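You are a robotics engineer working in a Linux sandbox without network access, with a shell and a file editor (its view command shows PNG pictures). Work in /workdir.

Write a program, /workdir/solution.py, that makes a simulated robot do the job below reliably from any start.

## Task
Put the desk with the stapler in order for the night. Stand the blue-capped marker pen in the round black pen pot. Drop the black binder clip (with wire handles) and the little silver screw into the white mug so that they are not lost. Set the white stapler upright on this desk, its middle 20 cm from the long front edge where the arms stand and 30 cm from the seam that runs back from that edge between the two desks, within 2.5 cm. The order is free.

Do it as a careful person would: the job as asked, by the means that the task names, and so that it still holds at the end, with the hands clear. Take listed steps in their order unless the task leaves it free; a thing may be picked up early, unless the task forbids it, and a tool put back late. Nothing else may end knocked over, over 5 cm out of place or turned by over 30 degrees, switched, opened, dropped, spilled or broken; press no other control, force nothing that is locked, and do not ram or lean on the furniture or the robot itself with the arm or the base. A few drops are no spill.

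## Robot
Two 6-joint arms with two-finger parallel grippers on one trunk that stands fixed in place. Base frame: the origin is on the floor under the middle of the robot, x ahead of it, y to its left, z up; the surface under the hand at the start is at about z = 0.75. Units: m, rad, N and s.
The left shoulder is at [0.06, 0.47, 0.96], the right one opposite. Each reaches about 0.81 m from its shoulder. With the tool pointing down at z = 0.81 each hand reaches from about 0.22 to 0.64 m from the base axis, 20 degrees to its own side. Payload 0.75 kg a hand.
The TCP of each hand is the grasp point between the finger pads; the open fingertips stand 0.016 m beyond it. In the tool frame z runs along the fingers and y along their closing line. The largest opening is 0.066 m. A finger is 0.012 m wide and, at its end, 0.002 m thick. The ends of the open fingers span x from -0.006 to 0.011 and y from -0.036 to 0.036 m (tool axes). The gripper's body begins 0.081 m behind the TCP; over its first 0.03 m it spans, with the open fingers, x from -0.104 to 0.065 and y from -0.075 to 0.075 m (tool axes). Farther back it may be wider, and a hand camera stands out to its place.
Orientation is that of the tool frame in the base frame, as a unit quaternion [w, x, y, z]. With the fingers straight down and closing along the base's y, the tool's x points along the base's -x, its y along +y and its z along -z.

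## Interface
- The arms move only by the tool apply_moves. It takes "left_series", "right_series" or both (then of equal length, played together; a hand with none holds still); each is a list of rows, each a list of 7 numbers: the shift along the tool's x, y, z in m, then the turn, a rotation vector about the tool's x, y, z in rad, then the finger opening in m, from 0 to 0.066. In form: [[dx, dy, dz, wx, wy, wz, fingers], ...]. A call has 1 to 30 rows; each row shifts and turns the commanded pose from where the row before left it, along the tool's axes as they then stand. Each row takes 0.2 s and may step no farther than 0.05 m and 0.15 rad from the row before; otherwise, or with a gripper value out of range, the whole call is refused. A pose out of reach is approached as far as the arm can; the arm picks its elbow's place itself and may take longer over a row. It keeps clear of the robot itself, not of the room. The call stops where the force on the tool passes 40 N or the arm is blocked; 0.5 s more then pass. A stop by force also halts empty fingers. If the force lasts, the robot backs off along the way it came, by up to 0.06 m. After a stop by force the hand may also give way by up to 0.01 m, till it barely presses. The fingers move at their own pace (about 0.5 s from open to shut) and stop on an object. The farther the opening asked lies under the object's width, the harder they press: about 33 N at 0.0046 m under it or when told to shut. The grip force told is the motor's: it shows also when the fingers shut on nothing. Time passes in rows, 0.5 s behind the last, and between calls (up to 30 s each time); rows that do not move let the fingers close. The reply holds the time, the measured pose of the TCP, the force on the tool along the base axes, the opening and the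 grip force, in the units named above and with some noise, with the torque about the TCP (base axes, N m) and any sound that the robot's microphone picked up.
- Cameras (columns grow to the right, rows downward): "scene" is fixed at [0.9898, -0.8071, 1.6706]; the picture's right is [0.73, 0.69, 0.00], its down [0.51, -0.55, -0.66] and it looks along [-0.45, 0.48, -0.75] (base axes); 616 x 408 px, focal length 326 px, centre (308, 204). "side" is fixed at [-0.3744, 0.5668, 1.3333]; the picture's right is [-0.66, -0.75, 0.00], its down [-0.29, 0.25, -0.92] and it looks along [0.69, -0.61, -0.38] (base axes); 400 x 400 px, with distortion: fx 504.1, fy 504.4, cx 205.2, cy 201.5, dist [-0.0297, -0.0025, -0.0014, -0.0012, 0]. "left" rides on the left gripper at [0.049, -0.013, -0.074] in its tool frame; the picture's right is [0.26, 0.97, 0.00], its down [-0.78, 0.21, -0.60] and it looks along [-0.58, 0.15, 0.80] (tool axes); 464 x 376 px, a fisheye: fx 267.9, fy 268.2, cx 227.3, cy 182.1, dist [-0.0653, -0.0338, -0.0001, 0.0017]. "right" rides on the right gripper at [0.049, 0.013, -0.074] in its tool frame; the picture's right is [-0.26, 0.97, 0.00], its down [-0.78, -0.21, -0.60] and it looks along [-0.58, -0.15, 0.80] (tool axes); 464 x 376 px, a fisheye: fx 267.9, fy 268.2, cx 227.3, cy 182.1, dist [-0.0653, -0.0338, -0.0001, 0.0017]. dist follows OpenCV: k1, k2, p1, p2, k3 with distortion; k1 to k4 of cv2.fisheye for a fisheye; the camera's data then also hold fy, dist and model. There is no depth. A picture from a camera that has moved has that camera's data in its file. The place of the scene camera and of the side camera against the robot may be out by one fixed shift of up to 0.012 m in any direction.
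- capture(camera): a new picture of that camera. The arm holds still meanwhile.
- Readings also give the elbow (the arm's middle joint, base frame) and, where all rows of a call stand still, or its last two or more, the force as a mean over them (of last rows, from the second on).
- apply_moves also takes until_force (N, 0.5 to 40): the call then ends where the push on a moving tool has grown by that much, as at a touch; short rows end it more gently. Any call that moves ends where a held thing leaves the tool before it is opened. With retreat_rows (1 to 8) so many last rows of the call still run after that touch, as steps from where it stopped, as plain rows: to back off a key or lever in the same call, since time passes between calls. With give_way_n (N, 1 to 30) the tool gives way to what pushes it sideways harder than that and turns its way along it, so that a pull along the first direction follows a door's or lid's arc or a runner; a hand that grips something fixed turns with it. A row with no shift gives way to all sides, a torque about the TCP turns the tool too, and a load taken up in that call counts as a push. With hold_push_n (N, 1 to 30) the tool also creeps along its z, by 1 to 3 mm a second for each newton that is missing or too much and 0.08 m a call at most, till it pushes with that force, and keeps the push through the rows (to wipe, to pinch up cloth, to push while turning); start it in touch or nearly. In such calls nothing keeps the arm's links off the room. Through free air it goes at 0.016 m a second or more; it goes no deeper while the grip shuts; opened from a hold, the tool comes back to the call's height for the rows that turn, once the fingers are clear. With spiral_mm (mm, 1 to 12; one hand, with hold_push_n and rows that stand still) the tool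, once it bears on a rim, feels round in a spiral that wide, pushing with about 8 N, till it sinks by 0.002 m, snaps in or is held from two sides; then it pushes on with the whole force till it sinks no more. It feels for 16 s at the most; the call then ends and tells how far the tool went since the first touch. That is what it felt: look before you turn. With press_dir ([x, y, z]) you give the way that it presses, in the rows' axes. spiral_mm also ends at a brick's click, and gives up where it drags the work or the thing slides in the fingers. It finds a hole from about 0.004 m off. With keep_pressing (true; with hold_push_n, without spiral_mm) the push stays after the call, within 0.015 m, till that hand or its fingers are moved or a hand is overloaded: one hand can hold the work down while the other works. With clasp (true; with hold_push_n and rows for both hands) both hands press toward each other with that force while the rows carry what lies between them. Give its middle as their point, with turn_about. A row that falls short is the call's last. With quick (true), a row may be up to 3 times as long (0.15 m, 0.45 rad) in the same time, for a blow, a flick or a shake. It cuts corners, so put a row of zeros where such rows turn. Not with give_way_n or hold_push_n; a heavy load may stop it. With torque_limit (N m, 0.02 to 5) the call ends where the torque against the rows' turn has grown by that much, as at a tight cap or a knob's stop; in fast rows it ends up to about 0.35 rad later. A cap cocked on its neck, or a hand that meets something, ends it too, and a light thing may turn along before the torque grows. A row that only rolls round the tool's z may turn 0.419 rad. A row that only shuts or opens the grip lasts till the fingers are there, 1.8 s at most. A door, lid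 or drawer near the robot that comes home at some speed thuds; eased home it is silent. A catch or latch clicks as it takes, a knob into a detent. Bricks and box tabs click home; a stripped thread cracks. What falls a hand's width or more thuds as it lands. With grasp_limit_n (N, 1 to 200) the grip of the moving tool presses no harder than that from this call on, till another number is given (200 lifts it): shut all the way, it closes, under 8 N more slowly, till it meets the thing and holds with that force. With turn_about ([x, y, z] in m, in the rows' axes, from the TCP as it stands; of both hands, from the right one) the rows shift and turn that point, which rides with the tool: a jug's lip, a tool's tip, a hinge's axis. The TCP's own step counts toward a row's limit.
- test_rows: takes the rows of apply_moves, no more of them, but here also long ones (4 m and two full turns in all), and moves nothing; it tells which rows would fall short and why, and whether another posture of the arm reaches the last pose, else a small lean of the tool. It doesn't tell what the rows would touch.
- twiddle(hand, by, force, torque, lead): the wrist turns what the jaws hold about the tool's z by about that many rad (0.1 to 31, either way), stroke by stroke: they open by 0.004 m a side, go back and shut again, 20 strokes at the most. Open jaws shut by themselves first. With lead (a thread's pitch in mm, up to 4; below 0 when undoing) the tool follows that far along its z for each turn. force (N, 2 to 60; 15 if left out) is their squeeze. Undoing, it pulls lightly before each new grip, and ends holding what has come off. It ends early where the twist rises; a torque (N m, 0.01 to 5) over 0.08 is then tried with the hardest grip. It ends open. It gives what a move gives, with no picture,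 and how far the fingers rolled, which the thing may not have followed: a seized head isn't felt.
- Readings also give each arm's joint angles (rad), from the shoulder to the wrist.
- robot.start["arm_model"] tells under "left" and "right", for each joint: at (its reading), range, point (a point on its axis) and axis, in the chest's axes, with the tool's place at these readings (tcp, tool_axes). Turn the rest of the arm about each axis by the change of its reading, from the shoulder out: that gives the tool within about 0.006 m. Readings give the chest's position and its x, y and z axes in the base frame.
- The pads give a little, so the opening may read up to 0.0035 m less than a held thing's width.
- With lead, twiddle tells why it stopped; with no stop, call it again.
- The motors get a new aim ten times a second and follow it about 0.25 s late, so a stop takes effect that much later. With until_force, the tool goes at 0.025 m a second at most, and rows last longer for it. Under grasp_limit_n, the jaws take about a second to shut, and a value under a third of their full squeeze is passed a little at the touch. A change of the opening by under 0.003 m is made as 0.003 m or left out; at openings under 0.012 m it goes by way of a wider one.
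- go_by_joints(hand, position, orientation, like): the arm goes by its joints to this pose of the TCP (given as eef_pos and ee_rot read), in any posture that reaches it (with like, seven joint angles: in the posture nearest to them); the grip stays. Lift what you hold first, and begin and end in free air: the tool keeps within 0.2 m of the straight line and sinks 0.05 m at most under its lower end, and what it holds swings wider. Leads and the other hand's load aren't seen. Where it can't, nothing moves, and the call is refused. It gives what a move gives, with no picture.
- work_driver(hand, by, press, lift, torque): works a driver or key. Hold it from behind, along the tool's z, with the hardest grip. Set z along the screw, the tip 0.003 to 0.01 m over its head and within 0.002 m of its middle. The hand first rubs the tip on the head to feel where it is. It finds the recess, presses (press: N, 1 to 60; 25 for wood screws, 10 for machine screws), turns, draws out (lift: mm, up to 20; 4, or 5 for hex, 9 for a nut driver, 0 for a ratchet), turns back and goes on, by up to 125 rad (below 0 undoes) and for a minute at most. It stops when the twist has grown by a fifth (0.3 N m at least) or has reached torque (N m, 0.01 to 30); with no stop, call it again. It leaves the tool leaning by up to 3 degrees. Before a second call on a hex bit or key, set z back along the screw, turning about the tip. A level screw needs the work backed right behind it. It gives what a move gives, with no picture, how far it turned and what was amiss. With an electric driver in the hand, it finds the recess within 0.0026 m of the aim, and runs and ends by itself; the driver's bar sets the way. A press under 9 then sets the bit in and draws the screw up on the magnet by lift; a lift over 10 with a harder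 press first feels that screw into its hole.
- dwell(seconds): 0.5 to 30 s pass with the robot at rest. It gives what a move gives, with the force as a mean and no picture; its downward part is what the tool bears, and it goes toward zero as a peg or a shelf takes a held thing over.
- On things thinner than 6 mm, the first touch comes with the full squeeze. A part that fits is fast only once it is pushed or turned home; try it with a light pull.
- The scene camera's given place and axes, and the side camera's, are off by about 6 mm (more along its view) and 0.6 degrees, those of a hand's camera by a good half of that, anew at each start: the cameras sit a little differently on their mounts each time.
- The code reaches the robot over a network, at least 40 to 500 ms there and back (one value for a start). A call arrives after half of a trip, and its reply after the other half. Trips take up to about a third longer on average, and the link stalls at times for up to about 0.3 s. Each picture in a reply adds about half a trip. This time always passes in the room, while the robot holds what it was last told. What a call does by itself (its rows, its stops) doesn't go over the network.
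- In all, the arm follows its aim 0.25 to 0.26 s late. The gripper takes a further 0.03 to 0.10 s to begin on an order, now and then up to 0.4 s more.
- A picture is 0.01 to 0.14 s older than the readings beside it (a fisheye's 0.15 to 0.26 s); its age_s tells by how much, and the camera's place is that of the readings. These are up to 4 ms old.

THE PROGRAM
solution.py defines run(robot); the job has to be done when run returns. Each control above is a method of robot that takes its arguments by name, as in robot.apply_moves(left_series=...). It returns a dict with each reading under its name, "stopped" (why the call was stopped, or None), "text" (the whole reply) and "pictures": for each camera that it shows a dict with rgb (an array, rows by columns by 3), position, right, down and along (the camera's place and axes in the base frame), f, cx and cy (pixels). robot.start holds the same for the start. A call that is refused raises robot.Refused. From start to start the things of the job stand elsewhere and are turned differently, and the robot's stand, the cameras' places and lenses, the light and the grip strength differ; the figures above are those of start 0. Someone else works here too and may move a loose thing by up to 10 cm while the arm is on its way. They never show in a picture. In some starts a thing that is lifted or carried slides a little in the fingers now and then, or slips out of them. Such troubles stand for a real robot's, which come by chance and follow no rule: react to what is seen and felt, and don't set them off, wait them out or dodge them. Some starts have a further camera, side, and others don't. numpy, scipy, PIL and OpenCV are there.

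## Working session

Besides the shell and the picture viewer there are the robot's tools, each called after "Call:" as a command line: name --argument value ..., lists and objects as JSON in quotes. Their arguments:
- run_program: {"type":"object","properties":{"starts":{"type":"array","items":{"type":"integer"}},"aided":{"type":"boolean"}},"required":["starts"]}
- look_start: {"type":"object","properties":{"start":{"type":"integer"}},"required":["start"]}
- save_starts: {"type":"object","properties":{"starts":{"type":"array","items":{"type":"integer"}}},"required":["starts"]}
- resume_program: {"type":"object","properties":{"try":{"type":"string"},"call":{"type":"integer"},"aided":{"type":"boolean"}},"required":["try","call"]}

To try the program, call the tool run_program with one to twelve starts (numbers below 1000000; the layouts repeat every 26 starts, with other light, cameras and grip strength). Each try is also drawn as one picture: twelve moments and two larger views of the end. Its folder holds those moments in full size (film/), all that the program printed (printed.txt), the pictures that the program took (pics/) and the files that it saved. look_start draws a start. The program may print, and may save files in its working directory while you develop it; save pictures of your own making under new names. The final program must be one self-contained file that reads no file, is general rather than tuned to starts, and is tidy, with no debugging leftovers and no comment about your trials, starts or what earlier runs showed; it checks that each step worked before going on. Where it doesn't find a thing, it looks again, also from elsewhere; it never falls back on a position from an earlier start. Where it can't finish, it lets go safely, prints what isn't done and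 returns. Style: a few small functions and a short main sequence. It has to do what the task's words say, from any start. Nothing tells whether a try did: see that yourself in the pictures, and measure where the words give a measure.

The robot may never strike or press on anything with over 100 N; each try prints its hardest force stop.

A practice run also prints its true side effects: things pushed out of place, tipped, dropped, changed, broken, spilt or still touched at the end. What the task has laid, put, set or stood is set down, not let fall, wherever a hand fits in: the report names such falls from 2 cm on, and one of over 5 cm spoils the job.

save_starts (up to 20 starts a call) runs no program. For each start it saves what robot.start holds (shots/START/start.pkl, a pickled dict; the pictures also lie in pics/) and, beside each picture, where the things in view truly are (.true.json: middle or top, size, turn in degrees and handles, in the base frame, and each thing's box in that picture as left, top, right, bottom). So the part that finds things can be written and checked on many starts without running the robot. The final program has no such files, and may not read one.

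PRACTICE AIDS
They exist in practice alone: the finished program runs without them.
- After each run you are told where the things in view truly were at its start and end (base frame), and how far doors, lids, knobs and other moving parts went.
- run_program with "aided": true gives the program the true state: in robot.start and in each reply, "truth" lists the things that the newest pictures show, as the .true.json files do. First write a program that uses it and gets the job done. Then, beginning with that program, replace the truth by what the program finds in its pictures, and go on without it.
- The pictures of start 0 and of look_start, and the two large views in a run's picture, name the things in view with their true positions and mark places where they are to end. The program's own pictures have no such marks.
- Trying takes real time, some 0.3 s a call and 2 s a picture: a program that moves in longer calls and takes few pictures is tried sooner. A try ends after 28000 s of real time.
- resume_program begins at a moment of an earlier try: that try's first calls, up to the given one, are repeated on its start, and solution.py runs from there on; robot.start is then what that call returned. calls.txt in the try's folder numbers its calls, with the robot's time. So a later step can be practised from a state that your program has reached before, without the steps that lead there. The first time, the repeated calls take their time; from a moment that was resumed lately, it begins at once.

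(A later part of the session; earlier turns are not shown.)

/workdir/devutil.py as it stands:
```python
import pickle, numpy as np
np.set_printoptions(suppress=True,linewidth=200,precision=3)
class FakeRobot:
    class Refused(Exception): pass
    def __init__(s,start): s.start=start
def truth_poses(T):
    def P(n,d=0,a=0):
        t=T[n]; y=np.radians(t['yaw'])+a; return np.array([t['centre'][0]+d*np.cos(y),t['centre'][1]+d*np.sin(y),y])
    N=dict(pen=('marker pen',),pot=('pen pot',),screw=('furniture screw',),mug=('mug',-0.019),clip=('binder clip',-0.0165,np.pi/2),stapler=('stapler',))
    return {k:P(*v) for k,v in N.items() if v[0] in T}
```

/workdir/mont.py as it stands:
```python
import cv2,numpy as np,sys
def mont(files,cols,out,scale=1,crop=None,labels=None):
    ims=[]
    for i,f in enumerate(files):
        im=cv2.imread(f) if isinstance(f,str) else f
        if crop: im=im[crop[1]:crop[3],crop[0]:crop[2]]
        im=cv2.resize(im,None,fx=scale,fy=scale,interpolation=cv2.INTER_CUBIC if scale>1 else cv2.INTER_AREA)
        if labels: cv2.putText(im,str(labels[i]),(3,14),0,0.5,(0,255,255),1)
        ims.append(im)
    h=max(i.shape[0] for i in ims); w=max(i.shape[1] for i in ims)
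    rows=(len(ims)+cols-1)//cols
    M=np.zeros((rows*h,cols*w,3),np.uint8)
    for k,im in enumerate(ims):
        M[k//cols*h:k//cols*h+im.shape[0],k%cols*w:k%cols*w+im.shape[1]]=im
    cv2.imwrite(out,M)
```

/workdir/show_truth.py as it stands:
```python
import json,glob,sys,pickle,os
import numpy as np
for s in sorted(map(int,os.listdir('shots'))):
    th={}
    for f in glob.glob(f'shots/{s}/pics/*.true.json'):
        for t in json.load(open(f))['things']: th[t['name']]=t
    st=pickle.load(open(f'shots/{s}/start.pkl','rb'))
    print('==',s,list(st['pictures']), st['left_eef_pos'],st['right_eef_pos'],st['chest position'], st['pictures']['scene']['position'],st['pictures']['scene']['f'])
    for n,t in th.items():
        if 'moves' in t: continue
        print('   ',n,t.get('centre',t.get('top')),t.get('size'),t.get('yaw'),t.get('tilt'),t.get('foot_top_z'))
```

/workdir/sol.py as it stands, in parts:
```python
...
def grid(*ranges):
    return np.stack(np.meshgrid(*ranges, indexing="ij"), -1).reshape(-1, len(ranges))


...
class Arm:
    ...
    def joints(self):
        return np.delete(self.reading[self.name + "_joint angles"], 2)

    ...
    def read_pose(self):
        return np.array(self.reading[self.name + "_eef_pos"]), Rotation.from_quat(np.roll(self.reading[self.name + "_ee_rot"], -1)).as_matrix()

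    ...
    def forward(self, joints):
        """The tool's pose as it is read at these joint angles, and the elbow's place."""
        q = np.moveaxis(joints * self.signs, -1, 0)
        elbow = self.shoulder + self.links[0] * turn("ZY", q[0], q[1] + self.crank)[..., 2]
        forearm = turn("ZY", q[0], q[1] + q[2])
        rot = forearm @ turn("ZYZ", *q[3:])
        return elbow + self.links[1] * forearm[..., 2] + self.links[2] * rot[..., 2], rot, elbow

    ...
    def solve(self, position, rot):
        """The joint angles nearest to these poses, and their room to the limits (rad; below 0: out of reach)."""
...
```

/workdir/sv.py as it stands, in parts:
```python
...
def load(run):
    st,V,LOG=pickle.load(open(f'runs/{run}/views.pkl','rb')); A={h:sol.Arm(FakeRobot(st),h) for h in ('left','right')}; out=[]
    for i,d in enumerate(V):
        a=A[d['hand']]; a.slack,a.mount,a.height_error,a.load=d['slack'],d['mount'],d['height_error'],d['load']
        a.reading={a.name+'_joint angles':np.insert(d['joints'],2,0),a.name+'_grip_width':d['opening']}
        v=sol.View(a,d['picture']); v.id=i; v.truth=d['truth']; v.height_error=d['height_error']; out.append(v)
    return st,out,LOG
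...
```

```bash
cd /workdir && cat > t11.py <<'E'
import pickle,sys,numpy as np,sol
from devutil import *
from scipy.spatial.transform import Rotation as R
def series(run):
    st=pickle.load(open(f'runs/{run}/views.pkl','rb'))[0]; C=pickle.load(open(f'runs/{run}/calls.pkl','rb'))
    out={}
    for h in ('left','right'):
        a=sol.Arm(FakeRobot(st),h); p,r=a.read_pose(); rows=[]; q0=a.joints()
        for n,name,k,rep in C:
            if name=='go_by_joints' and k['hand']==h: p,r=np.array(k['position']),R.from_quat(np.roll(k['orientation'],-1)).as_matrix()
            elif name=='apply_moves' and h+'_series' in k:
                for row in k[h+'_series']: p=p+r@row[:3]; r=r@R.from_rotvec(row[3:6]).as_matrix()
            else: continue
            a.reading=rep; q=a.joints(); pa,ra=a.read_pose()
            if rep['stopped']: p,r=pa,ra
            a.limits=a.limits*0+[[-9],[9]]
            qc=a.solve(p,r)[0]; qm=a.solve(pa,ra)[0]
            J=np.array([np.r_[(a.forward(q+d)[0]-a.forward(q)[0]),R.from_matrix(a.forward(q+d)[1]@a.forward(q)[1].T).as_rotvec()]*1e4 for d in np.eye(6)*1e-4])
            tau=J@np.r_[rep[h+'_force'],rep[h+'_moment']]
            rows.append(dict(n=n,name=name,q=q,e=qc-qm,dq=q-q0,tau=tau,ikerr=qm-q,p=pa,pc=p,w=rep[h+'_grip_width'])); q0=q
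        out[h]=rows
    return out
if __name__=='__main__':
    S=series(sys.argv[1])
    for r in S[sys.argv[2]][int(sys.argv[3]):int(sys.argv[4])]:
        print(r['n'],r['name'][:2],'dq',(r['dq']*1e3).round().astype(int),'e',(r['e']*1e3).round().astype(int),'tau',r['tau'].round(2),'d',((r['pc']-r['p'])*1e3).round().astype(int))
E
python3 t11.py 008_start1 right 0 60; python3 t11.py 008_start1 left 8 60
```

```text
1 go dq [ -948 -1011   911     2    14  -951] e [ -4 -24   6  -2  -2   0] tau [ 0.24 -0.42 -4.44  0.25 -2.32  0.05] d [-5 -1  3]
13 go dq [ 576  953 -778  199  196  632] e [  2  -1 -17   6   6   2] tau [ 1.06  2.14  6.2  -0.35  3.88  0.03] d [0 2 5]
15 go dq [ -302    89  -148  -384    77 -1194] e [ -2  -3 -17  -5   3  -7] tau [-0.95  2.6   6.55  0.29  4.42 -0.02] d [ 2 -2  6]
17 go dq [ 213   -4   42 -129 -161 -578] e [  4 -36   2  -7  -4  -1] tau [ 1.29 -2.04 -5.67 -0.18 -4.16 -0.02] d [-2 -1 17]
19 go dq [-101 -671  925  -20 -541 -761] e [ -4 -33   5  -2  -5  -5] tau [ 1.34 -0.3  -5.11 -0.14 -3.06  0.07] d [-2 -3 10]
21 go dq [ 571  689 -987  -19  459  438] e [  1  -3 -19  -2   5   2] tau [-1.78  3.16  7.    0.57  5.27 -0.04] d [1 1 7]
23 go dq [ -957 -1058   948   348   -28  1458] e [ -6 -23   4   4  -3   3] tau [-0.06 -0.22 -4.36 -0.13 -2.26  0.04] d [-4  0  4]
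29 ap dq [-3 -1  0  1  0  2] e [ -1 -21   2   2  -3   3] tau [ 0.45 -0.11 -3.67  0.35 -1.96  0.05] d [-3  0  4]
30 go dq [ 1036  1474 -1007   -56   197 -2940] e [  3  -5 -15  -3   5  -3] tau [-0.48  3.49  7.23  0.12  5.16 -0.01] d [1 3 5]
32 ap dq [  -5  -90  410  -12 -293    0] e [ -4 -56  14  -3 -10  -5] tau [ 0.63 -0.67 -6.66  0.2  -4.95  0.04] d [ 5  5 20]
33 ap dq [ -5 -51  28   0 -16   0] e [ -5 -54  10  -1  -9   4] tau [ 0.68 -1.08 -6.7   0.12 -4.69 -0.03] d [ 5  5 20]
37 ap dq [-2 -4  4  0 -3  6] e [ -3 -52   7  -2  -4  -2] tau [ 0.93 -0.42 -6.45  0.27 -4.89 -0.03] d [ 5  5 20]
38 ap dq [   2 -130  -23   -2  162  -11] e [ -3 -48 -17  -2   8  -3] tau [ 0.05  3.19  1.74  0.32 -0.75 -0.01] d [ 5  5 24]
39 go dq [-1023 -1196   588    69   -47  2941] e [ -5 -25   5   4  -5   6] tau [ 0.23 -0.13 -4.35  0.07 -2.29  0.  ] d [-4  0  4]
140 ap dq [-5 -5  4  5 -2  0] e [  1 -19  -1  -2  -2   9] tau [ 0.13  0.06 -3.69  0.05 -1.87 -0.  ] d [-3  0  4]
141 ap dq [  -2   71 -341    0  255    4] e [  2   6 -21  -3   7   5] tau [0.28 0.95 4.49 0.18 1.69 0.01] d [1 0 4]
142 go dq [   0  -68  334    0 -249   -2] e [  3 -24   8  -2  -7   6] tau [-0.02 -0.11 -4.25 -0.1  -2.04 -0.02] d [-4  0  3]
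154 go dq [ 567  964 -784  235  205  680] e [  2  -2 -16   5   3  -2] tau [ 0.56  1.72  6.   -0.61  3.99 -0.  ] d [0 2 5]
156 go dq [ -301    89  -161  -382    74 -1197] e [ -2  -4 -14  -6   5  -5] tau [-0.5   2.23  6.2   0.31  4.4  -0.01] d [ 1 -2  5]
158 go dq [ 212   -4   37 -129 -156 -579] e [  5 -35   4  -8  -3  -1] tau [ 1.04 -2.02 -5.36 -0.17 -3.92  0.02] d [-2  0 16]
160 go dq [-111 -675  936  -10 -548 -773] e [ -2 -33   3  -2  -5  -1] tau [ 1.16 -0.23 -4.83 -0.06 -2.88  0.03] d [-2 -2 11]
162 go dq [ 581  694 -999  -28  466  450] e [  2  -5 -16  -2   4   1] tau [-1.67  3.11  7.14  0.48  5.55 -0.06] d [0 1 7]
164 go dq [ -944 -1066   971   312   -43  1419] e [  0 -25   6   0  -5   6] tau [ 0.07 -0.32 -4.51 -0.03 -2.03 -0.04] d [-4  0  4]
28 go dq [-277 -530 -281  283  597 1143] e [ -2 -21 -14   4   4   7] tau [ 0.2   1.46  1.88  0.09 -0.43  0.01] d [-3  0  9]
35 ap dq [ 0 -2 -1  0  2  2] e [ -3 -21 -13   4   2   4] tau [ 0.07  1.92  1.99 -0.03 -0.74 -0.  ] d [-2  0  8]
36 ap dq [  -4   64 -344    1  257    0] e [  0  12 -29   2  12   1] tau [0.05 0.82 3.92 0.01 1.33 0.06] d [2 0 5]
40 ap dq [ 0  0 -2  0  1  0] e [  0  10 -26   2   8   1] tau [-0.09  0.48  2.74 -0.13  1.4   0.03] d [2 0 5]
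41 go dq [ 684 1095 -216   26 -745   83] e [  2  -3 -15   3  -4   0] tau [-0.4   2.09  6.06 -0.32  4.28 -0.05] d [ 3 -5  6]
43 ap dq [   7  101    5    7 -145   -8] e [ 0 -3 -1  3 -5 -2] tau [ 0.01 -3.34 -2.74  0.17 -0.59  0.07] d [ 1 -2  2]
44 ap dq [ 0  0 21  2 -8  0] e [-1 -5 -2 -3 -1  4] tau [-0.11 -3.03 -2.85  0.03 -0.77  0.02] d [2 0 3]
46 ap dq [  0   0  19  -7 -18 -32] e [-3 -7 -6 -2  4 -6] tau [-0.04 -3.33 -3.48  0.17 -1.15  0.07] d [3 0 5]
47 ap dq [ -3   7   2   0   0 -14] e [-1 -7 -9 -1 -1  0] tau [ 0.4   0.76  4.39  0.03  3.05 -0.01] d [ 4 -2  6]
48 ap dq [  2   5  -2   0 -12   0] e [-1 -5 -9  1  0  4] tau [-0.46 -0.46  1.5  -0.09  1.56  0.01] d [ 3 -3  5]
49 ap dq [ 0  5 -2  0 -4  5] e [  0  -5 -10   2  -1   4] tau [-0.46 -0.47  2.1  -0.31  1.9  -0.09] d [ 3 -3  5]
50 ap dq [0 6 0 0 0 2] e [  1  -5  -8   2 -10   4] tau [-0.08  0.68  4.36 -0.18  3.36 -0.08] d [ 4 -4  5]
51 ap dq [  1   7   0   0 -12   0] e [ 0 -6 -7  4 -9  1] tau [-0.58  0.64  4.46 -0.13  3.48  0.05] d [ 4 -4  5]
52 ap dq [ 0  3  0  0 -7  0] e [ -2  -6  -3   6 -12  -2] tau [-0.14 -0.81  2.15 -0.06  2.22 -0.01] d [ 3 -3  4]
53 ap dq [ 0  4  0  4 -7 -3] e [-3 -5  1  4 -9 -1] tau [-0.12 -1.69 -0.01 -0.14  0.91 -0.05] d [ 3 -1  3]
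54 ap dq [ 0  0  2  0 -7  0] e [-3 -1  0  3 -2  1] tau [ 0.36 -7.28 -6.79  0.02 -2.09  0.08] d [1 1 0]
55 ap dq [ 0  0  0 -2  0  3] e [-4  5  0  1  4 -1] tau [ 0.59 -3.92 -0.61  0.03  0.87 -0.01] d [ 0  3 -3]
56 ap dq [0 0 0 0 7 2] e [-5 -6  0  3  9 -3] tau [ 0.21 -1.51 -0.61  0.09 -0.1   0.02] d [1 2 3]
58 ap dq [-1  0  2  0  4 31] e [ -2 -15  13   4   5  21] tau [ 0.49 -3.74 -4.39 -0.38 -2.28 -0.31] d [-2  2  4]
59 ap dq [-9 -2  2 -7  1 16] e [  6 -14  11   9   2   4] tau [-1.3  -4.92 -5.97 -0.61 -3.03 -0.1 ] d [-4 -3  4]
60 ap dq [ 16 -47  10  10  77  11] e [  1 -45  -3   5   5   1] tau [-0.47 -0.74 -6.09 -0.22 -4.72 -0.08] d [ 5 -6 24]
61 ap dq [ -2 -30  -2   6   4  -4] e [ -3 -46 -17  -3   5   0] tau [ 0.29  3.3   1.56 -0.   -0.3  -0.  ] d [10 -6 28]
62 go dq [  0 -58 -66  -2 179   2] e [  0 -47 -16  -1   8   1] tau [-0.01  4.5   2.92 -0.2   0.06 -0.07] d [ 6 -5 28]
63 go dq [-349    6 -182   -5  133  -28] e [ -2 -16 -14  -2   3  -1] tau [0.59 3.07 5.72 0.22 3.42 0.03] d [ 4  0 13]
65 ap dq [-2  0 -8 -2  2 -2] e [ -2 -33 -17   0   3  -1] tau [0.66 2.83 2.67 0.35 1.17 0.02] d [ 5 -1 22]
66 ap dq [ -2   1 -11   0   3  -2] e [ -1 -50  -9   2  -1   1] tau [ 0.4   4.19  2.59  0.06 -0.03  0.01] d [ 4 -1 29]
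67 ap dq [  0 -19   0   0  -3   0] e [  0 -48  -3   3  -1   1] tau [ 0.43 -1.25 -6.66  0.3  -5.28  0.04] d [ 2 -1 26]
69 ap dq [  0  -2  72   5 -93  -1] e [  1 -18   1  -2  -5   2] tau [ 0.08 -2.79 -3.88  0.02 -1.85  0.  ] d [ 2 -1  9]
70 ap dq [  0  20   7  -3 -12   0] e [ 2 -4 -4 -2  3  3] tau [ 0.23 -3.2  -2.52  0.21 -0.42  0.  ] d [ 0 -1  3]
71 ap dq [ 2 12  2 -4  4  1] e [ 1 -4 -8  2  8  3] tau [-0.25 -0.59  1.45 -0.08  1.38 -0.01] d [ 1 -1  5]
72 ap dq [0 5 0 2 1 4] e [  1  -3 -10   2   4   1] tau [ 0.24 -1.39  0.38 -0.01  1.14 -0.02] d [ 2 -1  5]
73 ap dq [  0   7   0   2 -10   2] e [ 0 -7 -3  2 -2 -2] tau [ 0.36 -1.37  0.32  0.02  1.18 -0.05] d [ 2 -1  5]
74 ap dq [  0   0   8   0 -14   0] e [-1 -7 -1  3 -2 -5] tau [-0.32 -2.82 -2.66 -0.16 -0.73  0.  ] d [1 0 4]
75 ap dq [  0   0  11   0 -11  -2] e [-2 -4 -8  3  3 -8] tau [-0.25 -3.26 -3.03 -0.16 -0.84  0.01] d [2 0 4]
76 ap dq [ -2   5   0   3   0 -11] e [  0  -3 -10  -2  -1   2] tau [ 0.42 -0.02  2.51 -0.    2.2  -0.02] d [ 3 -1  5]
78 ap dq [ 0  2  0 -7  0  2] e [  0  -5 -10   4  -1   1] tau [-0.22  0.95  1.42 -0.01  0.53 -0.  ] d [ 3 -2  5]
80 ap dq [   0  -16 -185    4  240   11] e [  1 -52  -8   2   1   7] tau [-0.03  4.42  2.51 -0.15 -0.22 -0.  ] d [ 2 -2 29]
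81 ap dq [  0 -50  -2   1   1   1] e [  2 -49  -3   0  -2   0] tau [ 0.3  -0.2  -4.51  0.15 -4.19 -0.01] d [ 0 -1 26]
82 ap dq [ 0  0  2 -3 -3  0] e [  2 -48  -3   1   0   3] tau [ 0.15 -2.12 -3.83  0.11 -2.3   0.02] d [ 0 -1 26]
84 ap dq [ 0  0  0 -2  2  0] e [  2 -46  -7   5   3   2] tau [-0.18  1.56  2.22 -0.04  1.06 -0.04] d [ 0 -2 26]
85 go dq [ 301 -166  684    4 -465   32] e [  3 -45   6  -2  -7   4] tau [-0.67  0.09 -5.2  -0.29 -3.4  -0.04] d [ 3 -3 18]
87 ap dq [   3   33   59    0 -183    0] e [ 1  2 -6  0  2  0] tau [-0.41 -2.09 -2.12 -0.11 -0.43 -0.03] d [ 1 -1  0]
88 ap dq [ 2 45  0  0  9  1] e [  0   1 -16   0   3   1] tau [ 0.07  1.14  5.13 -0.04  2.71  0.  ] d [ 4 -3  3]
89 ap dq [  0   6 -16  -4   5   2] e [ -2  -5 -10   3  -2   0] tau [0.16 0.6  4.55 0.15 2.56 0.08] d [ 4 -3  5]
91 ap dq [-4 10 -8  5 -5  0] e [-3 -8 -4  2 -8 -2] tau [ 0.17 -0.76  1.8   0.06  1.75  0.02] d [ 4 -2  5]
92 ap dq [ -1   2   0   0 -12  -3] e [-1 -5  1 -1 -7  1] tau [ 0.2  -1.75 -0.05  0.18  0.86  0.09] d [2 0 2]
93 ap dq [ 0  2  5  0 -7  0] e [ 0 -4  2 -3 -2  2] tau [-0.05 -1.78 -0.99  0.01 -0.17  0.01] d [1 0 1]
94 ap dq [ 0  3  5  0 -4  0] e [ 1 -3  1 -5 -2  3] tau [ 0.07 -2.88 -2.37  0.07 -0.45  0.  ] d [0 0 1]
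95 ap dq [ 1  9  0 -8  0  8] e [ 1 -2 -2  1 -4 -3] tau [-0.29 -1.95 -0.47 -0.05  0.66  0.02] d [ 1 -1  1]
96 ap dq [  0   9   0   3 -14 -10] e [ 0 -4 -3  4  0  0] tau [ 0.11 -1.53  0.12 -0.05  0.74 -0.07] d [ 1 -2  2]
97 ap dq [ 0  7  0  2 -3  3] e [ 0 -5 -3  4 -3  2] tau [ 0.05 -1.41  0.76 -0.14  1.27 -0.1 ] d [ 2 -2  3]
98 ap dq [ 0  7  0  0 -4  2] e [-1 -4 -5  7 -6  1] tau [ 0.16 -0.41  2.51 -0.08  2.07 -0.07] d [ 3 -3  3]
```

```bash
cd /workdir && cat > t12.py <<'E'
from t11 import *
import matplotlib; matplotlib.use('Agg'); import matplotlib.pyplot as plt
fig,ax=plt.subplots(3,6,figsize=(22,11))
for run,c in zip(['008_start1','008_start4','008_start5','008_start6'],'rgbk'):
    S=series(run)
    for h,m in (('left','o'),('right','x')):
        rows=S[h]; dq=np.array([r['dq'] for r in rows]); e=np.array([r['e'] for r in rows])*1e3; p=np.array([r['p'] for r in rows]); q=np.array([r['q'] for r in rows])
        reach=np.hypot(p[:,0]-0.06,abs(p[:,1]-(0.47 if h=='left' else -0.47)))
        for j in range(6):
            for k,sel in enumerate((dq[:,j]>0.012,dq[:,j]<-0.012)):
                ax[k,j].plot(reach[sel],e[sel,j],c+m,ms=4); ax[k,j].grid(True); ax[k,j].set_title(f'j{j} dir {"+-"[k]}')
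            ax[2,j].plot(dq[:,j].clip(-.05,.05),e[:,j],c+m,ms=3)
plt.tight_layout(); plt.savefig('v/b.png',dpi=80)
E
python3 t12.py; ls v/b.png
```

```text
v/b.pngTraceback (most recent call last):
  File "/workdir/t12.py", line 2, in <module>
    import matplotlib; matplotlib.use('Agg'); import matplotlib.pyplot as plt
    ^^^^^^^^^^^^^^^^^
ModuleNotFoundError: No module named 'matplotlib'
```

```bash
cd /workdir && cat > t12.py <<'E'
from t11 import *
for run in ['008_start1','008_start4','008_start5','008_start6']:
    S=series(run)
    for h in ('left','right'):
        rows=S[h]; dq=np.array([r['dq'] for r in rows]); e=np.array([r['e'] for r in rows])*1e3; p=np.array([r['p'] for r in rows]); q=np.array([r['q'] for r in rows])
        reach=np.hypot(p[:,0]-0.06,abs(p[:,1]-(0.47 if h=='left' else -0.47)))
        s=''
        for j in range(6):
            s+=' | '
            for k,sel in enumerate((dq[:,j]>0.012,dq[:,j]<-0.012)):
                if j==1:
                    A=np.c_[np.ones(sel.sum()),reach[sel]-0.4]; c=np.linalg.lstsq(A,e[sel,j],rcond=None)[0]; s+='%+.0f%+.0fr~%.0f '%(c[0],c[1],np.std(e[sel,j]-A@c))
                else: s+='%+.0f~%.0f '%(np.median(e[sel,j]),np.std(e[sel,j]))
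        print(run[-2:],h[0],s)
E
python3 t12.py
```

```text
t1 l  | +2~1 -3~1  | +2-46r~2 -38-95r~2  | +1~3 -14~7  | +4~3 -5~4  | +4~6 -4~4  | +4~6 -4~3 
t1 r  | +2~1 -3~2  | -1-39r~1 -48-135r~4  | +5~3 -17~2  | +4~2 -3~2  | +5~3 -5~2  | +2~3 -2~2 
t4 l  | +4~1 -4~1  | -4-21r~3 -38-61r~5  | +4~7 -15~7  | +4~9 -3~5  | +5~5 -4~6  | +3~4 -4~7 
t4 r  | +2~1 -3~2  | -6+52r~2 -35-68r~2  | +5~2 -16~5  | +3~1 -4~2  | +6~4 -5~2  | +3~2 -5~2 
t5 l  | +3~1 -3~2  | -3-18r~2 -37-85r~2  | +2~4 -15~4  | +4~2 -3~3  | +3~5 -2~4  | +4~3 -6~4 
t5 r  | +3~2 -4~2  | -2-24r~2 -35-76r~2  | +3~4 -13~4  | +4~3 -6~5  | +4~3 -4~4  | +5~4 -5~2 
t6 l  | +3~1 -3~1  | -2-19r~3 -41-76r~4  | +3~4 -14~5  | +4~2 -4~3  | +7~4 -5~5  | +4~2 -4~3 
t6 r  | +3~1 -3~2  | -7+47r~2 -42-117r~3  | +3~3 -13~5  | +5~3 -4~1  | +4~3 -3~4  | +6~3 -6~3 
```

```bash
cd /workdir && cat > t13.py <<'E'
import pickle,sys,glob
from devutil import *
for run in sys.argv[1:]:
    st,V,LOG=pickle.load(open(f'runs/{run}/views.pkl','rb')); last={}
    for i,d in enumerate(V):
        for n,p in truth_poses({t['name']:t for t in d['truth'] or []}).items():
            if n in last and np.linalg.norm(p[:2]-last[n][1][:2])>0.008: print(run,n,'view',last[n][0],'->',i,((p-last[n][1])*[1e3,1e3,57]).round(),'cam',np.round(d['picture']['position'],2))
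            last[n]=(i,p)
E
python3 t13.py 007_start1 007_start2 007_start3 008_start1 008_start4 008_start5 008_start6 | grep -v 'cam \[[^]]* 0\.9[0-9]\]zz' | cut -c1-120; for s in 1 4 5 6; do echo == $s; grep -v '^    #' runs/008_start$s/trace.txt | cut -c1-130 | grep -v 'look\|glide' | head -70; done
```

```text
007_start1 pen view 16 -> 17 [ 30. -21.   1.] cam [0.41 0.16 0.93]
007_start1 clip view 19 -> 20 [ 98. 148.  20.] cam [0.5  0.29 0.97]
007_start1 screw view 27 -> 28 [151.  84.   7.] cam [0.51 0.29 0.97]
007_start1 screw view 30 -> 31 [ 15. -22.  82.] cam [0.51 0.28 0.92]
007_start1 stapler view 35 -> 36 [-250.   65.  -69.] cam [0.44 0.21 0.85]
007_start2 clip view 19 -> 20 [-145.  275.   10.] cam [0.48 0.35 0.99]
007_start2 clip view 22 -> 23 [-2.  8.  1.] cam [0.48 0.35 0.96]
007_start2 stapler view 35 -> 36 [-254.  -43.  -56.] cam [0.43 0.15 0.91]
007_start3 clip view 19 -> 20 [-78. 376.  43.] cam [0.35 0.41 0.99]
007_start3 clip view 22 -> 23 [ 13.  -8. 110.] cam [0.34 0.41 0.95]
007_start3 screw view 29 -> 30 [ 77. 155.  31.] cam [0.35 0.41 0.97]
007_start3 screw view 32 -> 33 [21. -3. 76.] cam [0.35 0.41 0.92]
007_start3 stapler view 37 -> 38 [-257.   -4.  -68.] cam [0.37 0.19 0.9 ]
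008_start1 pen view 12 -> 13 [ 88. -41.  15.] cam [ 0.34 -0.06  0.84]
008_start1 clip view 16 -> 17 [ 99. 148.  20.] cam [0.5  0.29 0.98]
008_start1 screw view 24 -> 25 [144.  87.   8.] cam [0.51 0.29 0.97]
008_start1 screw view 27 -> 28 [  22.    6. -117.] cam [0.51 0.29 0.92]
008_start4 pen view 16 -> 17 [ 331. -127.   50.] cam [0.55 0.01 1.06]
008_start4 pen view 17 -> 18 [ 1. -9. 18.] cam [0.54 0.   1.07]
008_start4 clip view 24 -> 25 [  10.  422. -314.] cam [0.46 0.5  0.98]
008_start4 clip view 27 -> 28 [-11.  11.  -4.] cam [0.45 0.5  0.94]
008_start4 stapler view 36 -> 37 [-259.   38.  -84.] cam [0.37 0.2  0.91]
008_start5 pen view 14 -> 15 [319. -71.  82.] cam [ 0.52 -0.17  1.07]
008_start5 clip view 24 -> 25 [171. 358.  37.] cam [0.58 0.34 0.98]
008_start5 clip view 25 -> 26 [  1. -12.   0.] cam [0.58 0.33 1.  ]
008_start6 pen view 16 -> 17 [ 4. 27.  1.] cam [0.41 0.16 0.92]
008_start6 clip view 19 -> 20 [  46.  219. -333.] cam [0.44 0.37 0.97]
008_start6 screw view 27 -> 28 [254. -60.  -8.] cam [0.42 0.31 0.98]
008_start6 screw view 30 -> 31 [ -1. -29. 242.] cam [0.42 0.3  0.93]
008_start6 stapler view 37 -> 38 [-258.   19.  -84.] cam [0.32 0.14 0.91]
== 1
slack (-16,-14,10) mount (-6,51,22)
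slack (-24,-6,-33) mount (-3,-3,49)
seam (457)
seam (762)
  find pot [0] 10 size (178, 353) -> (480,-148) 0 deg score 0.63 err (1,-0) -90
  find mug [0] 10 size (178, 353) -> (558,288) 0 deg score 0.89 err (1,6) 12
handle -8 -12.0
  find stapler [0] 10 size (89, 177) -> (616,97) -81 deg score 0.80 err (-1,5) 0
  find pen [0] 10 size (89, 177) -> (262,-159) -126 deg score 0.81 err (1,1) 0
  find clip [0] 10 size (89, 177) -> (451,144) -34 deg score 0.88 err (3,3) 1
  find screw [0] 10 size (178, 353) -> (403,206) 0 deg score 0.84 err (-1,5) 28
seam (453)
seam (766)
PLAN pen right cost 3.87 point (-46,0,9) tilt -32 roll 10 (289,-118,773)
  find pen [12] 1 size (9, 9) -> (261,-161) -125 deg score 0.69 err (0,-1) 1
  find pen [13] 1 size (9, 9) -> (280,-150) -173 deg score 0.11 err (-69,51) -62
  find pen [13] 1 size (44, 44) -> (269,-265) 13 deg score 0.55 err (-80,-64) 124
  ASSIST pen 0.40 (-3,-3)
RETRY in pick the pen has moved
PLAN clip left cost 0.17 point (-2,0,7) tilt 0 roll 0 (454,142,767)
  find clip [14] 1 size (9, 9) -> (451,141) -34 deg score 0.87 err (3,1) 1
  find clip [15] 1 size (9, 9) -> (450,143) -37 deg score 0.86 err (1,3) -2
  lower True off (0,-1,1) herr (0)
  find clip [16] 1 size (9, 9) -> (447,143) -33 deg score 0.83 err (-1,3) 2
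PICKED clip
  find mug [17] 1 size (17, 17) -> (558,287) 0 deg score 0.76 err (0,5) 12
  lower False off (-1,0,-2) herr (1)
DELIVERED clip None
PLAN screw left cost 0.07 point (0,0,6) tilt 0 roll 0 (407,203,767)
  find screw [22] 1 size (17, 17) -> (404,205) 0 deg score 0.68 err (0,4) 28
  find screw [23] 1 size (17, 17) -> (406,205) 0 deg score 0.63 err (2,4) 28
  lower True off (-0,-1,-0) herr (1)
  find screw [24] 1 size (17, 17) -> (407,205) 0 deg score 0.53 err (3,4) 28
PICKED screw
  find mug [25] 1 size (17, 17) -> (558,286) 0 deg score 0.84 err (1,4) 12
  lower False off (-1,0,-2) herr (0)
DELIVERED screw None
PLAN stapler left cost 2.03 point (-10,0,17) tilt -32 roll 8 (613,106,776)
  find stapler [30] 1 size (9, 9) -> (614,99) -83 deg score 0.43 err (-3,7) -2
  find stapler [31] 1 size (9, 9) -> (634,97) -101 deg score 0.31 err (17,5) -20
RETRY in pick the stapler has moved
end calls 164 clock 199.8 real 250
== 4
slack (-22,7,44) mount (21,12,-46)
slack (-24,35,-22) mount (16,-7,8)
seam (502)
seam (757)
  find pot [0] 10 size (176, 368) -> (592,-19) 0 deg score 0.56 err (-3,5) 159
  find mug [0] 10 size (176, 368) -> (480,452) 0 deg score 0.93 err (-1,2) 31
handle -31 -31.0
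  find stapler [0] 10 size (88, 184) -> (619,173) -80 deg score 0.86 err (-4,3) 1
  find pen [0] 10 size (88, 184) -> (269,107) -10 deg score 0.80 err (-2,6) -2
  find clip [0] 10 size (88, 184) -> (462,30) -121 deg score 0.86 err (-5,-0) 0
  find screw [0] 10 size (176, 368) -> (249,398) 0 deg score 0.76 err (-2,1) 142
seam (503)
seam (762)
PLAN pen left cost 2.50 point (46,0,9) tilt -24 roll 0 (314,99,770)
  find pen [12] 1 size (9, 9) -> (267,100) -8 deg score 0.85 err (-4,-1) -0
  find pen [13] 1 size (9, 9) -> (268,99) -8 deg score 0.82 err (-3,-2) 0
  lower True off (-1,-0,18) herr (0)
  find pen [14] 1 size (9, 9) -> (280,100) -10 deg score 0.34 err (9,-1) -2
  ASSIST pen 0.32 (9,-2)
  find pen [15] 1 size (9, 9) -> (284,100) -11 deg score 0.51 err (13,-1) -3
  lower True off (1,-1,27) herr (12)
  find pen [16] 1 size (9, 9) -> (284,98) -9 deg score 0.58 err (13,-3) -1
PICKED pen
  find pot [17] 1 size (17, 17) -> (567,-44) 0 deg score 0.00 err (-28,-20) 159
  ASSIST pot 0.00 (0,0)
  lower False off (1,0,-0) herr (12)
DELIVERED pen None
PLAN clip left cost 0.84 point (-2,0,7) tilt -16 roll 0 (462,30,769)
  find clip [22] 1 size (9, 9) -> (467,34) -120 deg score 0.87 err (0,3) 1
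  find clip [23] 1 size (9, 9) -> (468,35) -117 deg score 0.80 err (2,5) 4
  lower True off (2,-3,11) herr (12)
  find clip [24] 1 size (9, 9) -> (469,35) -118 deg score 0.74 err (2,4) 3
PICKED clip
  find mug [25] 1 size (17, 17) -> (480,452) 0 deg score 0.70 err (-2,1) 31
  lower False off (-0,1,-2) herr (12)
DELIVERED clip None
PLAN screw left cost 0.42 point (0,0,6) tilt 16 roll 0 (254,393,766)
  find screw [30] 1 size (17, 17) -> (246,394) 0 deg score 0.75 err (-5,-3) 142
  find screw [31] 1 size (17, 17) -> (244,396) 0 deg score 0.69 err (-7,-1) 142
  lower True off (-1,1,-12) herr (12)
  find screw [32] 1 size (17, 17) -> (250,396) 0 deg score 0.60 err (-1,-1) 142
  find screw [33] 1 size (17, 17) -> (247,397) 0 deg score 0.69 err (-4,-0) 142
RETRY in lower the left arm was stopped: stopped in row 1 (left hand): the force on the tool passed its limit at 42 N (the reading
RETRY in pick the left arm was stopped: stopped in row 1 (left hand): the force on the tool passed its limit at 42 N (the readings
PLAN stapler left cost 0.93 point (-10,0,17) tilt 24 roll 0 (616,190,772)
  find stapler [34] 1 size (9, 9) -> (624,172) -80 deg score 0.89 err (1,2) 1
  find stapler [35] 1 size (9, 9) -> (625,170) -80 deg score 0.56 err (2,0) 1
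  lower True off (-1,-1,32) herr (-0)
  find stapler [36] 1 size (9, 9) -> (623,167) -82 deg score 0.24 err (0,-3) -1
  ASSIST stapler 0.17 (-1,-3)
PICKED stapler
  lower True off (1,0,-0) herr (12)
DELIVERED stapler None
end calls 219 clock 261.3 real 363
== 5
slack (37,26,-14) mount (22,-7,4)
slack (5,6,21) mount (-19,11,-12)
seam (446)
seam (768)
  find pot [0] 10 size (180, 349) -> (562,-173) 0 deg score 0.66 err (-1,3) -20
  find mug [0] 10 size (180, 349) -> (569,389) 0 deg score 0.90 err (5,-2) -80
handle 78 80.0
  find stapler [0] 10 size (90, 175) -> (620,90) -80 deg score 0.75 err (-0,-8) 1
  find pen [0] 10 size (90, 175) -> (244,-109) -45 deg score 0.78 err (1,-5) -1
  find clip [0] 10 size (90, 175) -> (396,23) 50 deg score 0.72 err (1,-7) -3
  find screw [0] 10 size (180, 349) -> (376,158) 0 deg score 0.84 err (-1,-10) 53
seam (445)
seam (763)
PLAN pen right cost 2.22 point (46,0,9) tilt -40 roll -0 (278,-143,770)
  find pen [12] 1 size (9, 9) -> (248,-104) -45 deg score 0.68 err (5,-0) -1
  find pen [13] 1 size (9, 9) -> (247,-104) -48 deg score 0.56 err (4,0) -4
  lower True off (0,1,-1) herr (0)
  find pen [14] 1 size (9, 9) -> (247,-105) -45 deg score 0.38 err (4,-1) -1
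  ASSIST pen 0.38 (3,-1)
PICKED pen
  find pot [15] 1 size (17, 17) -> (537,-198) 0 deg score 0.00 err (-26,-22) -20
  ASSIST pot 0.00 (0,0)
  lower True off (2,1,4) herr (-1)
DELIVERED pen None
PLAN clip left cost 0.30 point (-2,0,7) tilt 8 roll 0 (399,27,767)
  find clip [20] 1 size (9, 9) -> (393,17) 55 deg score 0.85 err (-2,-13) 2
  find clip [21] 1 size (9, 9) -> (391,18) 55 deg score 0.84 err (-4,-11) 2
  lower True off (-1,-0,16) herr (0)
  find clip [22] 1 size (9, 9) -> (388,13) 54 deg score 0.73 err (-7,-17) 1
  find clip [23] 1 size (9, 9) -> (389,13) 53 deg score 0.83 err (-6,-17) 0
  lower True off (-2,2,29) herr (12)
  find clip [24] 1 size (9, 9) -> (388,14) 53 deg score 0.83 err (-7,-16) 0
PICKED clip
  find mug [25] 1 size (17, 17) -> (569,376) 0 deg score 0.56 err (5,-15) -80
  lower False off (-2,1,-2) herr (12)
DELIVERED clip None
PLAN screw left cost 0.09 point (0,0,6) tilt 0 roll 0 (379,161,767)
  find screw [30] 1 size (17, 17) -> (370,151) 0 deg score 0.80 err (-7,-17) 53
  find screw [31] 1 size (17, 17) -> (369,148) 0 deg score 0.80 err (-8,-20) 53
  ASSIST screw -0.03 (7,8)
RETRY in pick the screw has moved
PLAN stapler left cost 3.20 point (-10,0,17) tilt 24 roll -8 (616,107,772)
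  find stapler [32] 1 size (9, 9) -> (617,86) -80 deg score 0.89 err (-3,-12) 1
  find stapler [33] 1 size (9, 9) -> (619,77) -79 deg score 0.39 err (-1,-21) 2
  ASSIST stapler -0.12 (-0,4)
  lower True off (1,-0,34) herr (12)
  find stapler [34] 1 size (9, 9) -> (619,84) -79 deg score 0.54 err (-1,-14) 2
  find stapler [35] 1 size (9, 9) -> (618,80) -79 deg score 0.38 err (-2,-18) 2
  lower True off (-2,-1,12) herr (12)
  find stapler [36] 1 size (9, 9) -> (621,80) -81 deg score 0.21 err (1,-18) 0
  ASSIST stapler -0.05 (-0,0)
RETRY in pick the stapler has moved
end calls 196 clock 222.2 real 298
== 6
slack (-18,-7,23) mount (27,39,1)
slack (21,7,-12) mount (16,11,7)
seam (453)
seam (712)
  find pot [0] 10 size (161, 352) -> (444,-228) 0 deg score 0.70 err (-2,3) 78
  find mug [0] 10 size (161, 352) -> (450,316) 0 deg score 0.94 err (-1,5) -119
handle 118 119.0
  find stapler [0] 10 size (81, 176) -> (573,138) -81 deg score 0.79 err (1,3) 0
  find pen [0] 10 size (81, 176) -> (278,-95) -10 deg score 0.83 err (2,5) -0
  find clip [0] 10 size (81, 176) -> (401,109) -115 deg score 0.89 err (-1,-0) -0
  find screw [0] 10 size (161, 352) -> (390,452) 0 deg score 0.62 err (194,75) 132
  ASSIST screw 0.56 (-2,6)
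seam (452)
seam (716)
PLAN pen right cost 2.19 point (46,0,9) tilt -32 roll 0 (324,-103,770)
  find pen [12] 1 size (9, 9) -> (283,-98) -10 deg score 0.76 err (7,2) -0
  find pen [13] 1 size (9, 9) -> (282,-100) -8 deg score 0.69 err (6,-0) 2
  lower True off (-1,0,-5) herr (0)
  find pen [14] 1 size (9, 9) -> (275,-97) -11 deg score 0.56 err (-1,3) -1
  find pen [15] 1 size (9, 9) -> (273,-97) -12 deg score 0.75 err (-3,3) -2
  lower True off (1,0,23) herr (-5)
  find pen [16] 1 size (9, 9) -> (298,-80) -36 deg score 0.12 err (22,20) -26
  ASSIST pen 0.02 (4,-2)
RETRY in pick the pen is not in the fingers (opening 0.000 m)
PLAN clip left cost 0.21 point (-2,0,7) tilt 0 roll 0 (400,106,767)
  find clip [17] 1 size (9, 9) -> (402,107) -115 deg score 0.87 err (-0,-1) -0
  find clip [18] 1 size (9, 9) -> (401,108) -114 deg score 0.86 err (-1,-1) 1
  lower True off (3,-1,1) herr (0)
  find clip [19] 1 size (9, 9) -> (403,108) -116 deg score 0.82 err (1,-1) -1
PICKED clip
  find mug [20] 1 size (17, 17) -> (451,317) 0 deg score 0.79 err (-0,5) -119
  lower False off (-0,1,-0) herr (0)
DELIVERED clip None
PLAN screw left cost 2.91 point (0,0,6) tilt 40 roll 0 (206,387,763)
  find screw [25] 1 size (17, 17) -> (195,376) 0 deg score 0.82 err (-1,-1) 132
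  find screw [26] 1 size (17, 17) -> (196,373) 0 deg score 0.75 err (0,-4) 132
  lower True off (0,-0,2) herr (0)
  find screw [27] 1 size (17, 17) -> (196,374) 0 deg score 0.61 err (-0,-3) 132
PICKED screw
  find mug [28] 1 size (17, 17) -> (448,313) 0 deg score 0.86 err (-3,2) -119
  lower False off (0,0,-0) herr (3)
DELIVERED screw None
PLAN stapler left cost 0.49 point (-10,0,17) tilt 24 roll 0 (570,155,772)
  find stapler [33] 1 size (9, 9) -> (574,136) -80 deg score 0.87 err (2,1) 1
  find stapler [34] 1 size (9, 9) -> (576,132) -80 deg score 0.36 err (4,-3) 1
  lower True off (1,-0,0) herr (3)
  find stapler [35] 1 size (9, 9) -> (576,108) -79 deg score 0.25 err (4,-27) 2
  ASSIST stapler -0.24 (-1,5)
  find stapler [36] 1 size (9, 9) -> (575,133) -80 deg score 0.41 err (3,-2) 1
  lower True off (-1,-1,38) herr (3)
  find stapler [37] 1 size (9, 9) -> (573,131) -82 deg score 0.17 err (1,-4) -1
  ASSIST stapler 0.20 (3,-6)
PICKED stapler
  lower True off (2,-2,-2) herr (12)
DELIVERED stapler None
end calls 231 clock 332.1 real 434
```

```bash
cd /workdir && python3 sv.py 008_start4 10 11 17 18 19 20 21 37; ls start0/pics shots | head -50; python3 show_truth.py 2>/dev/null | head -30
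```

```text
shots:
0
1
10
11
12
2
3
4
5
6
7
8
9

start0/pics:
000_left.json
000_left.png
000_right.json
000_right.png
000_scene.json
000_scene.png
000_side.json
000_side.png
== 0 ['scene', 'right', 'left', 'side'] [0.3896, 0.2376, 1.0336] [0.3342, -0.1156, 1.033] [0.0001, 0.0001, 0.9599] [ 0.9898 -0.8071  1.6706] 325.5
    marker pen [0.349, -0.049, 0.759] [0.135, 0.02, 0.018] -33.0 0 [0.75, 0.768]
    pen pot [0.38, -0.264, 0.799] [0.08, 0.08, 0.098] -50.0 0 [0.75, 0.848]
    furniture screw [0.312, 0.106, 0.756] [0.013, 0.012, 0.012] -69.0 11 [0.749, 0.763]
    mug [0.344, 0.243, 0.797] [0.116, 0.078, 0.095] 99.0 0 [0.75, 0.845]
    binder clip [0.451, -0.094, 0.758] [0.032, 0.053, 0.017] 171.0 0 [0.75, 0.767]
    stapler [0.586, 0.076, 0.763] [0.117, 0.032, 0.026] -80.0 0 [0.75, 0.776]
    front right desk [0.39, -0.2, 0.75] [1.16, 0.56] -90.0 None None
    camera ball head [0.643, 0.111, 0.767] [0.035, 0.063, 0.035] -90.0 0 [0.75, 0.785]
    phone stand [0.654, 0.009, 0.76] [0.057, 0.057, 0.021] -81.0 0 [0.75, 0.771]
== 1 ['scene', 'right', 'left', 'side'] [0.3439, 0.2388, 1.0795] [0.3483, -0.0636, 1.0325] [0.0001, 0.0, 0.96] [ 0.9091 -0.6612  1.8334] 331.5
    marker pen [0.261, -0.16, 0.759] [0.135, 0.02, 0.018] -126.0 0 [0.75, 0.768]
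    pen pot [0.479, -0.148, 0.799] [0.08, 0.08, 0.098] 90.0 0 [0.75, 0.848]
    furniture screw [0.404, 0.201, 0.756] [0.013, 0.012, 0.012] -28.0 11 [0.749, 0.763]
    mug [0.576, 0.278, 0.797] [0.116, 0.078, 0.095] -12.0 0 [0.75, 0.845]
    binder clip [0.462, 0.131, 0.758] [0.032, 0.053, 0.017] -125.0 0 [0.75, 0.767]
    stapler [0.617, 0.092, 0.763] [0.117, 0.032, 0.026] -81.0 0 [0.75, 0.776]
    front right desk [0.44, -0.15, 0.75] [1.16, 0.56] -90.0 None None
== 2 ['scene', 'right', 'left', 'side'] [0.2785, 0.2194, 1.1588] [0.3518, -0.0412, 1.031] [-0.0002, 0.0001, 0.96] [1.1521 0.8799 1.7764] 560.5
    marker pen [0.288, -0.008, 0.759] [0.135, 0.02, 0.018] 173.0 0 [0.75, 0.768]
    pen pot [0.471, -0.045, 0.799] [0.08, 0.08, 0.098] -115.0 0 [0.75, 0.848]
    furniture screw [0.34, 0.217, 0.756] [0.013, 0.012, 0.012] 18.0 11 [0.749, 0.763]
    mug [0.475, 0.374, 0.797] [0.116, 0.078, 0.095] 43.0 0 [0.75, 0.845]
    binder clip [0.604, 0.079, 0.758] [0.032, 0.053, 0.017] -160.0 0 [0.75, 0.767]
    stapler [0.667, 0.193, 0.763] [0.117, 0.032, 0.026] -81.0 0 [0.75, 0.776]
    front right desk [0.49, -0.15, 0.75] [1.16, 0.56] -90.0 None None
== 3 ['scene', 'right', 'left', 'side'] [0.33, 0.2578, 1.1064] [0.2896, 0.0085, 1.0317] [0.0001, -0.0002, 0.9602] [ 1.0408 -0.7122  1.6584] 321.3
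    marker pen [0.362, 0.058, 0.759] [0.135, 0.02, 0.018] 169.0 0 [0.75, 0.768]
    pen pot [0.447, -0.107, 0.799] [0.08, 0.08, 0.098] 172.0 0 [0.75, 0.848]
    furniture screw [0.32, 0.268, 0.756] [0.013, 0.012, 0.012] 13.0 11 [0.749, 0.763]
```

View /workdir/runs/008_start4/film.png

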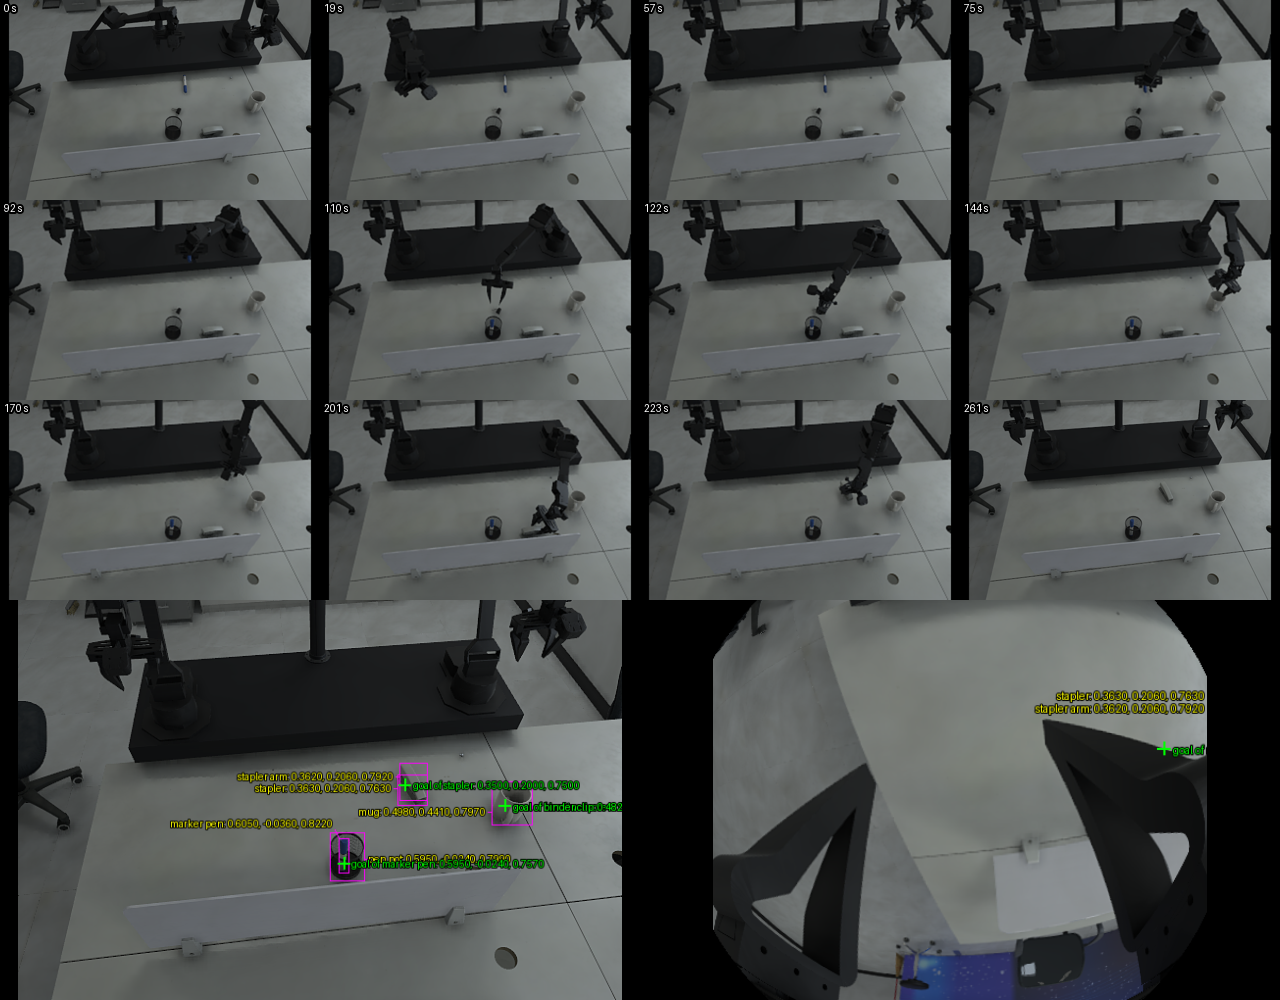

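```bash
cd /workdir && cat > t14.py <<'E'
import sv,sol,sys,cv2
from devutil import *
from mont import mont
ims=[];lab=[]
for run,ids in [('007_start1',[33,34]),('007_start2',[32,33,34]),('007_start3',[35,36,37]),('008_start5',[32,33]),('008_start4',[37,40])]:
    st,V,LOG=sv.load(run)
    for i in ids:
        g=V[i].picture['rgb'].astype(float); g=(g-np.percentile(g,30)*0.6).clip(0); g=g/np.percentile(g,99.5)*255
        ims.append(g.clip(0,255).astype(np.uint8)[...,::-1].copy()); lab.append(f'{run[-1]}:{i}')
mont(ims,4,'v/a.png',labels=lab)
E
python3 t14.py
```

```text
(no output)
```

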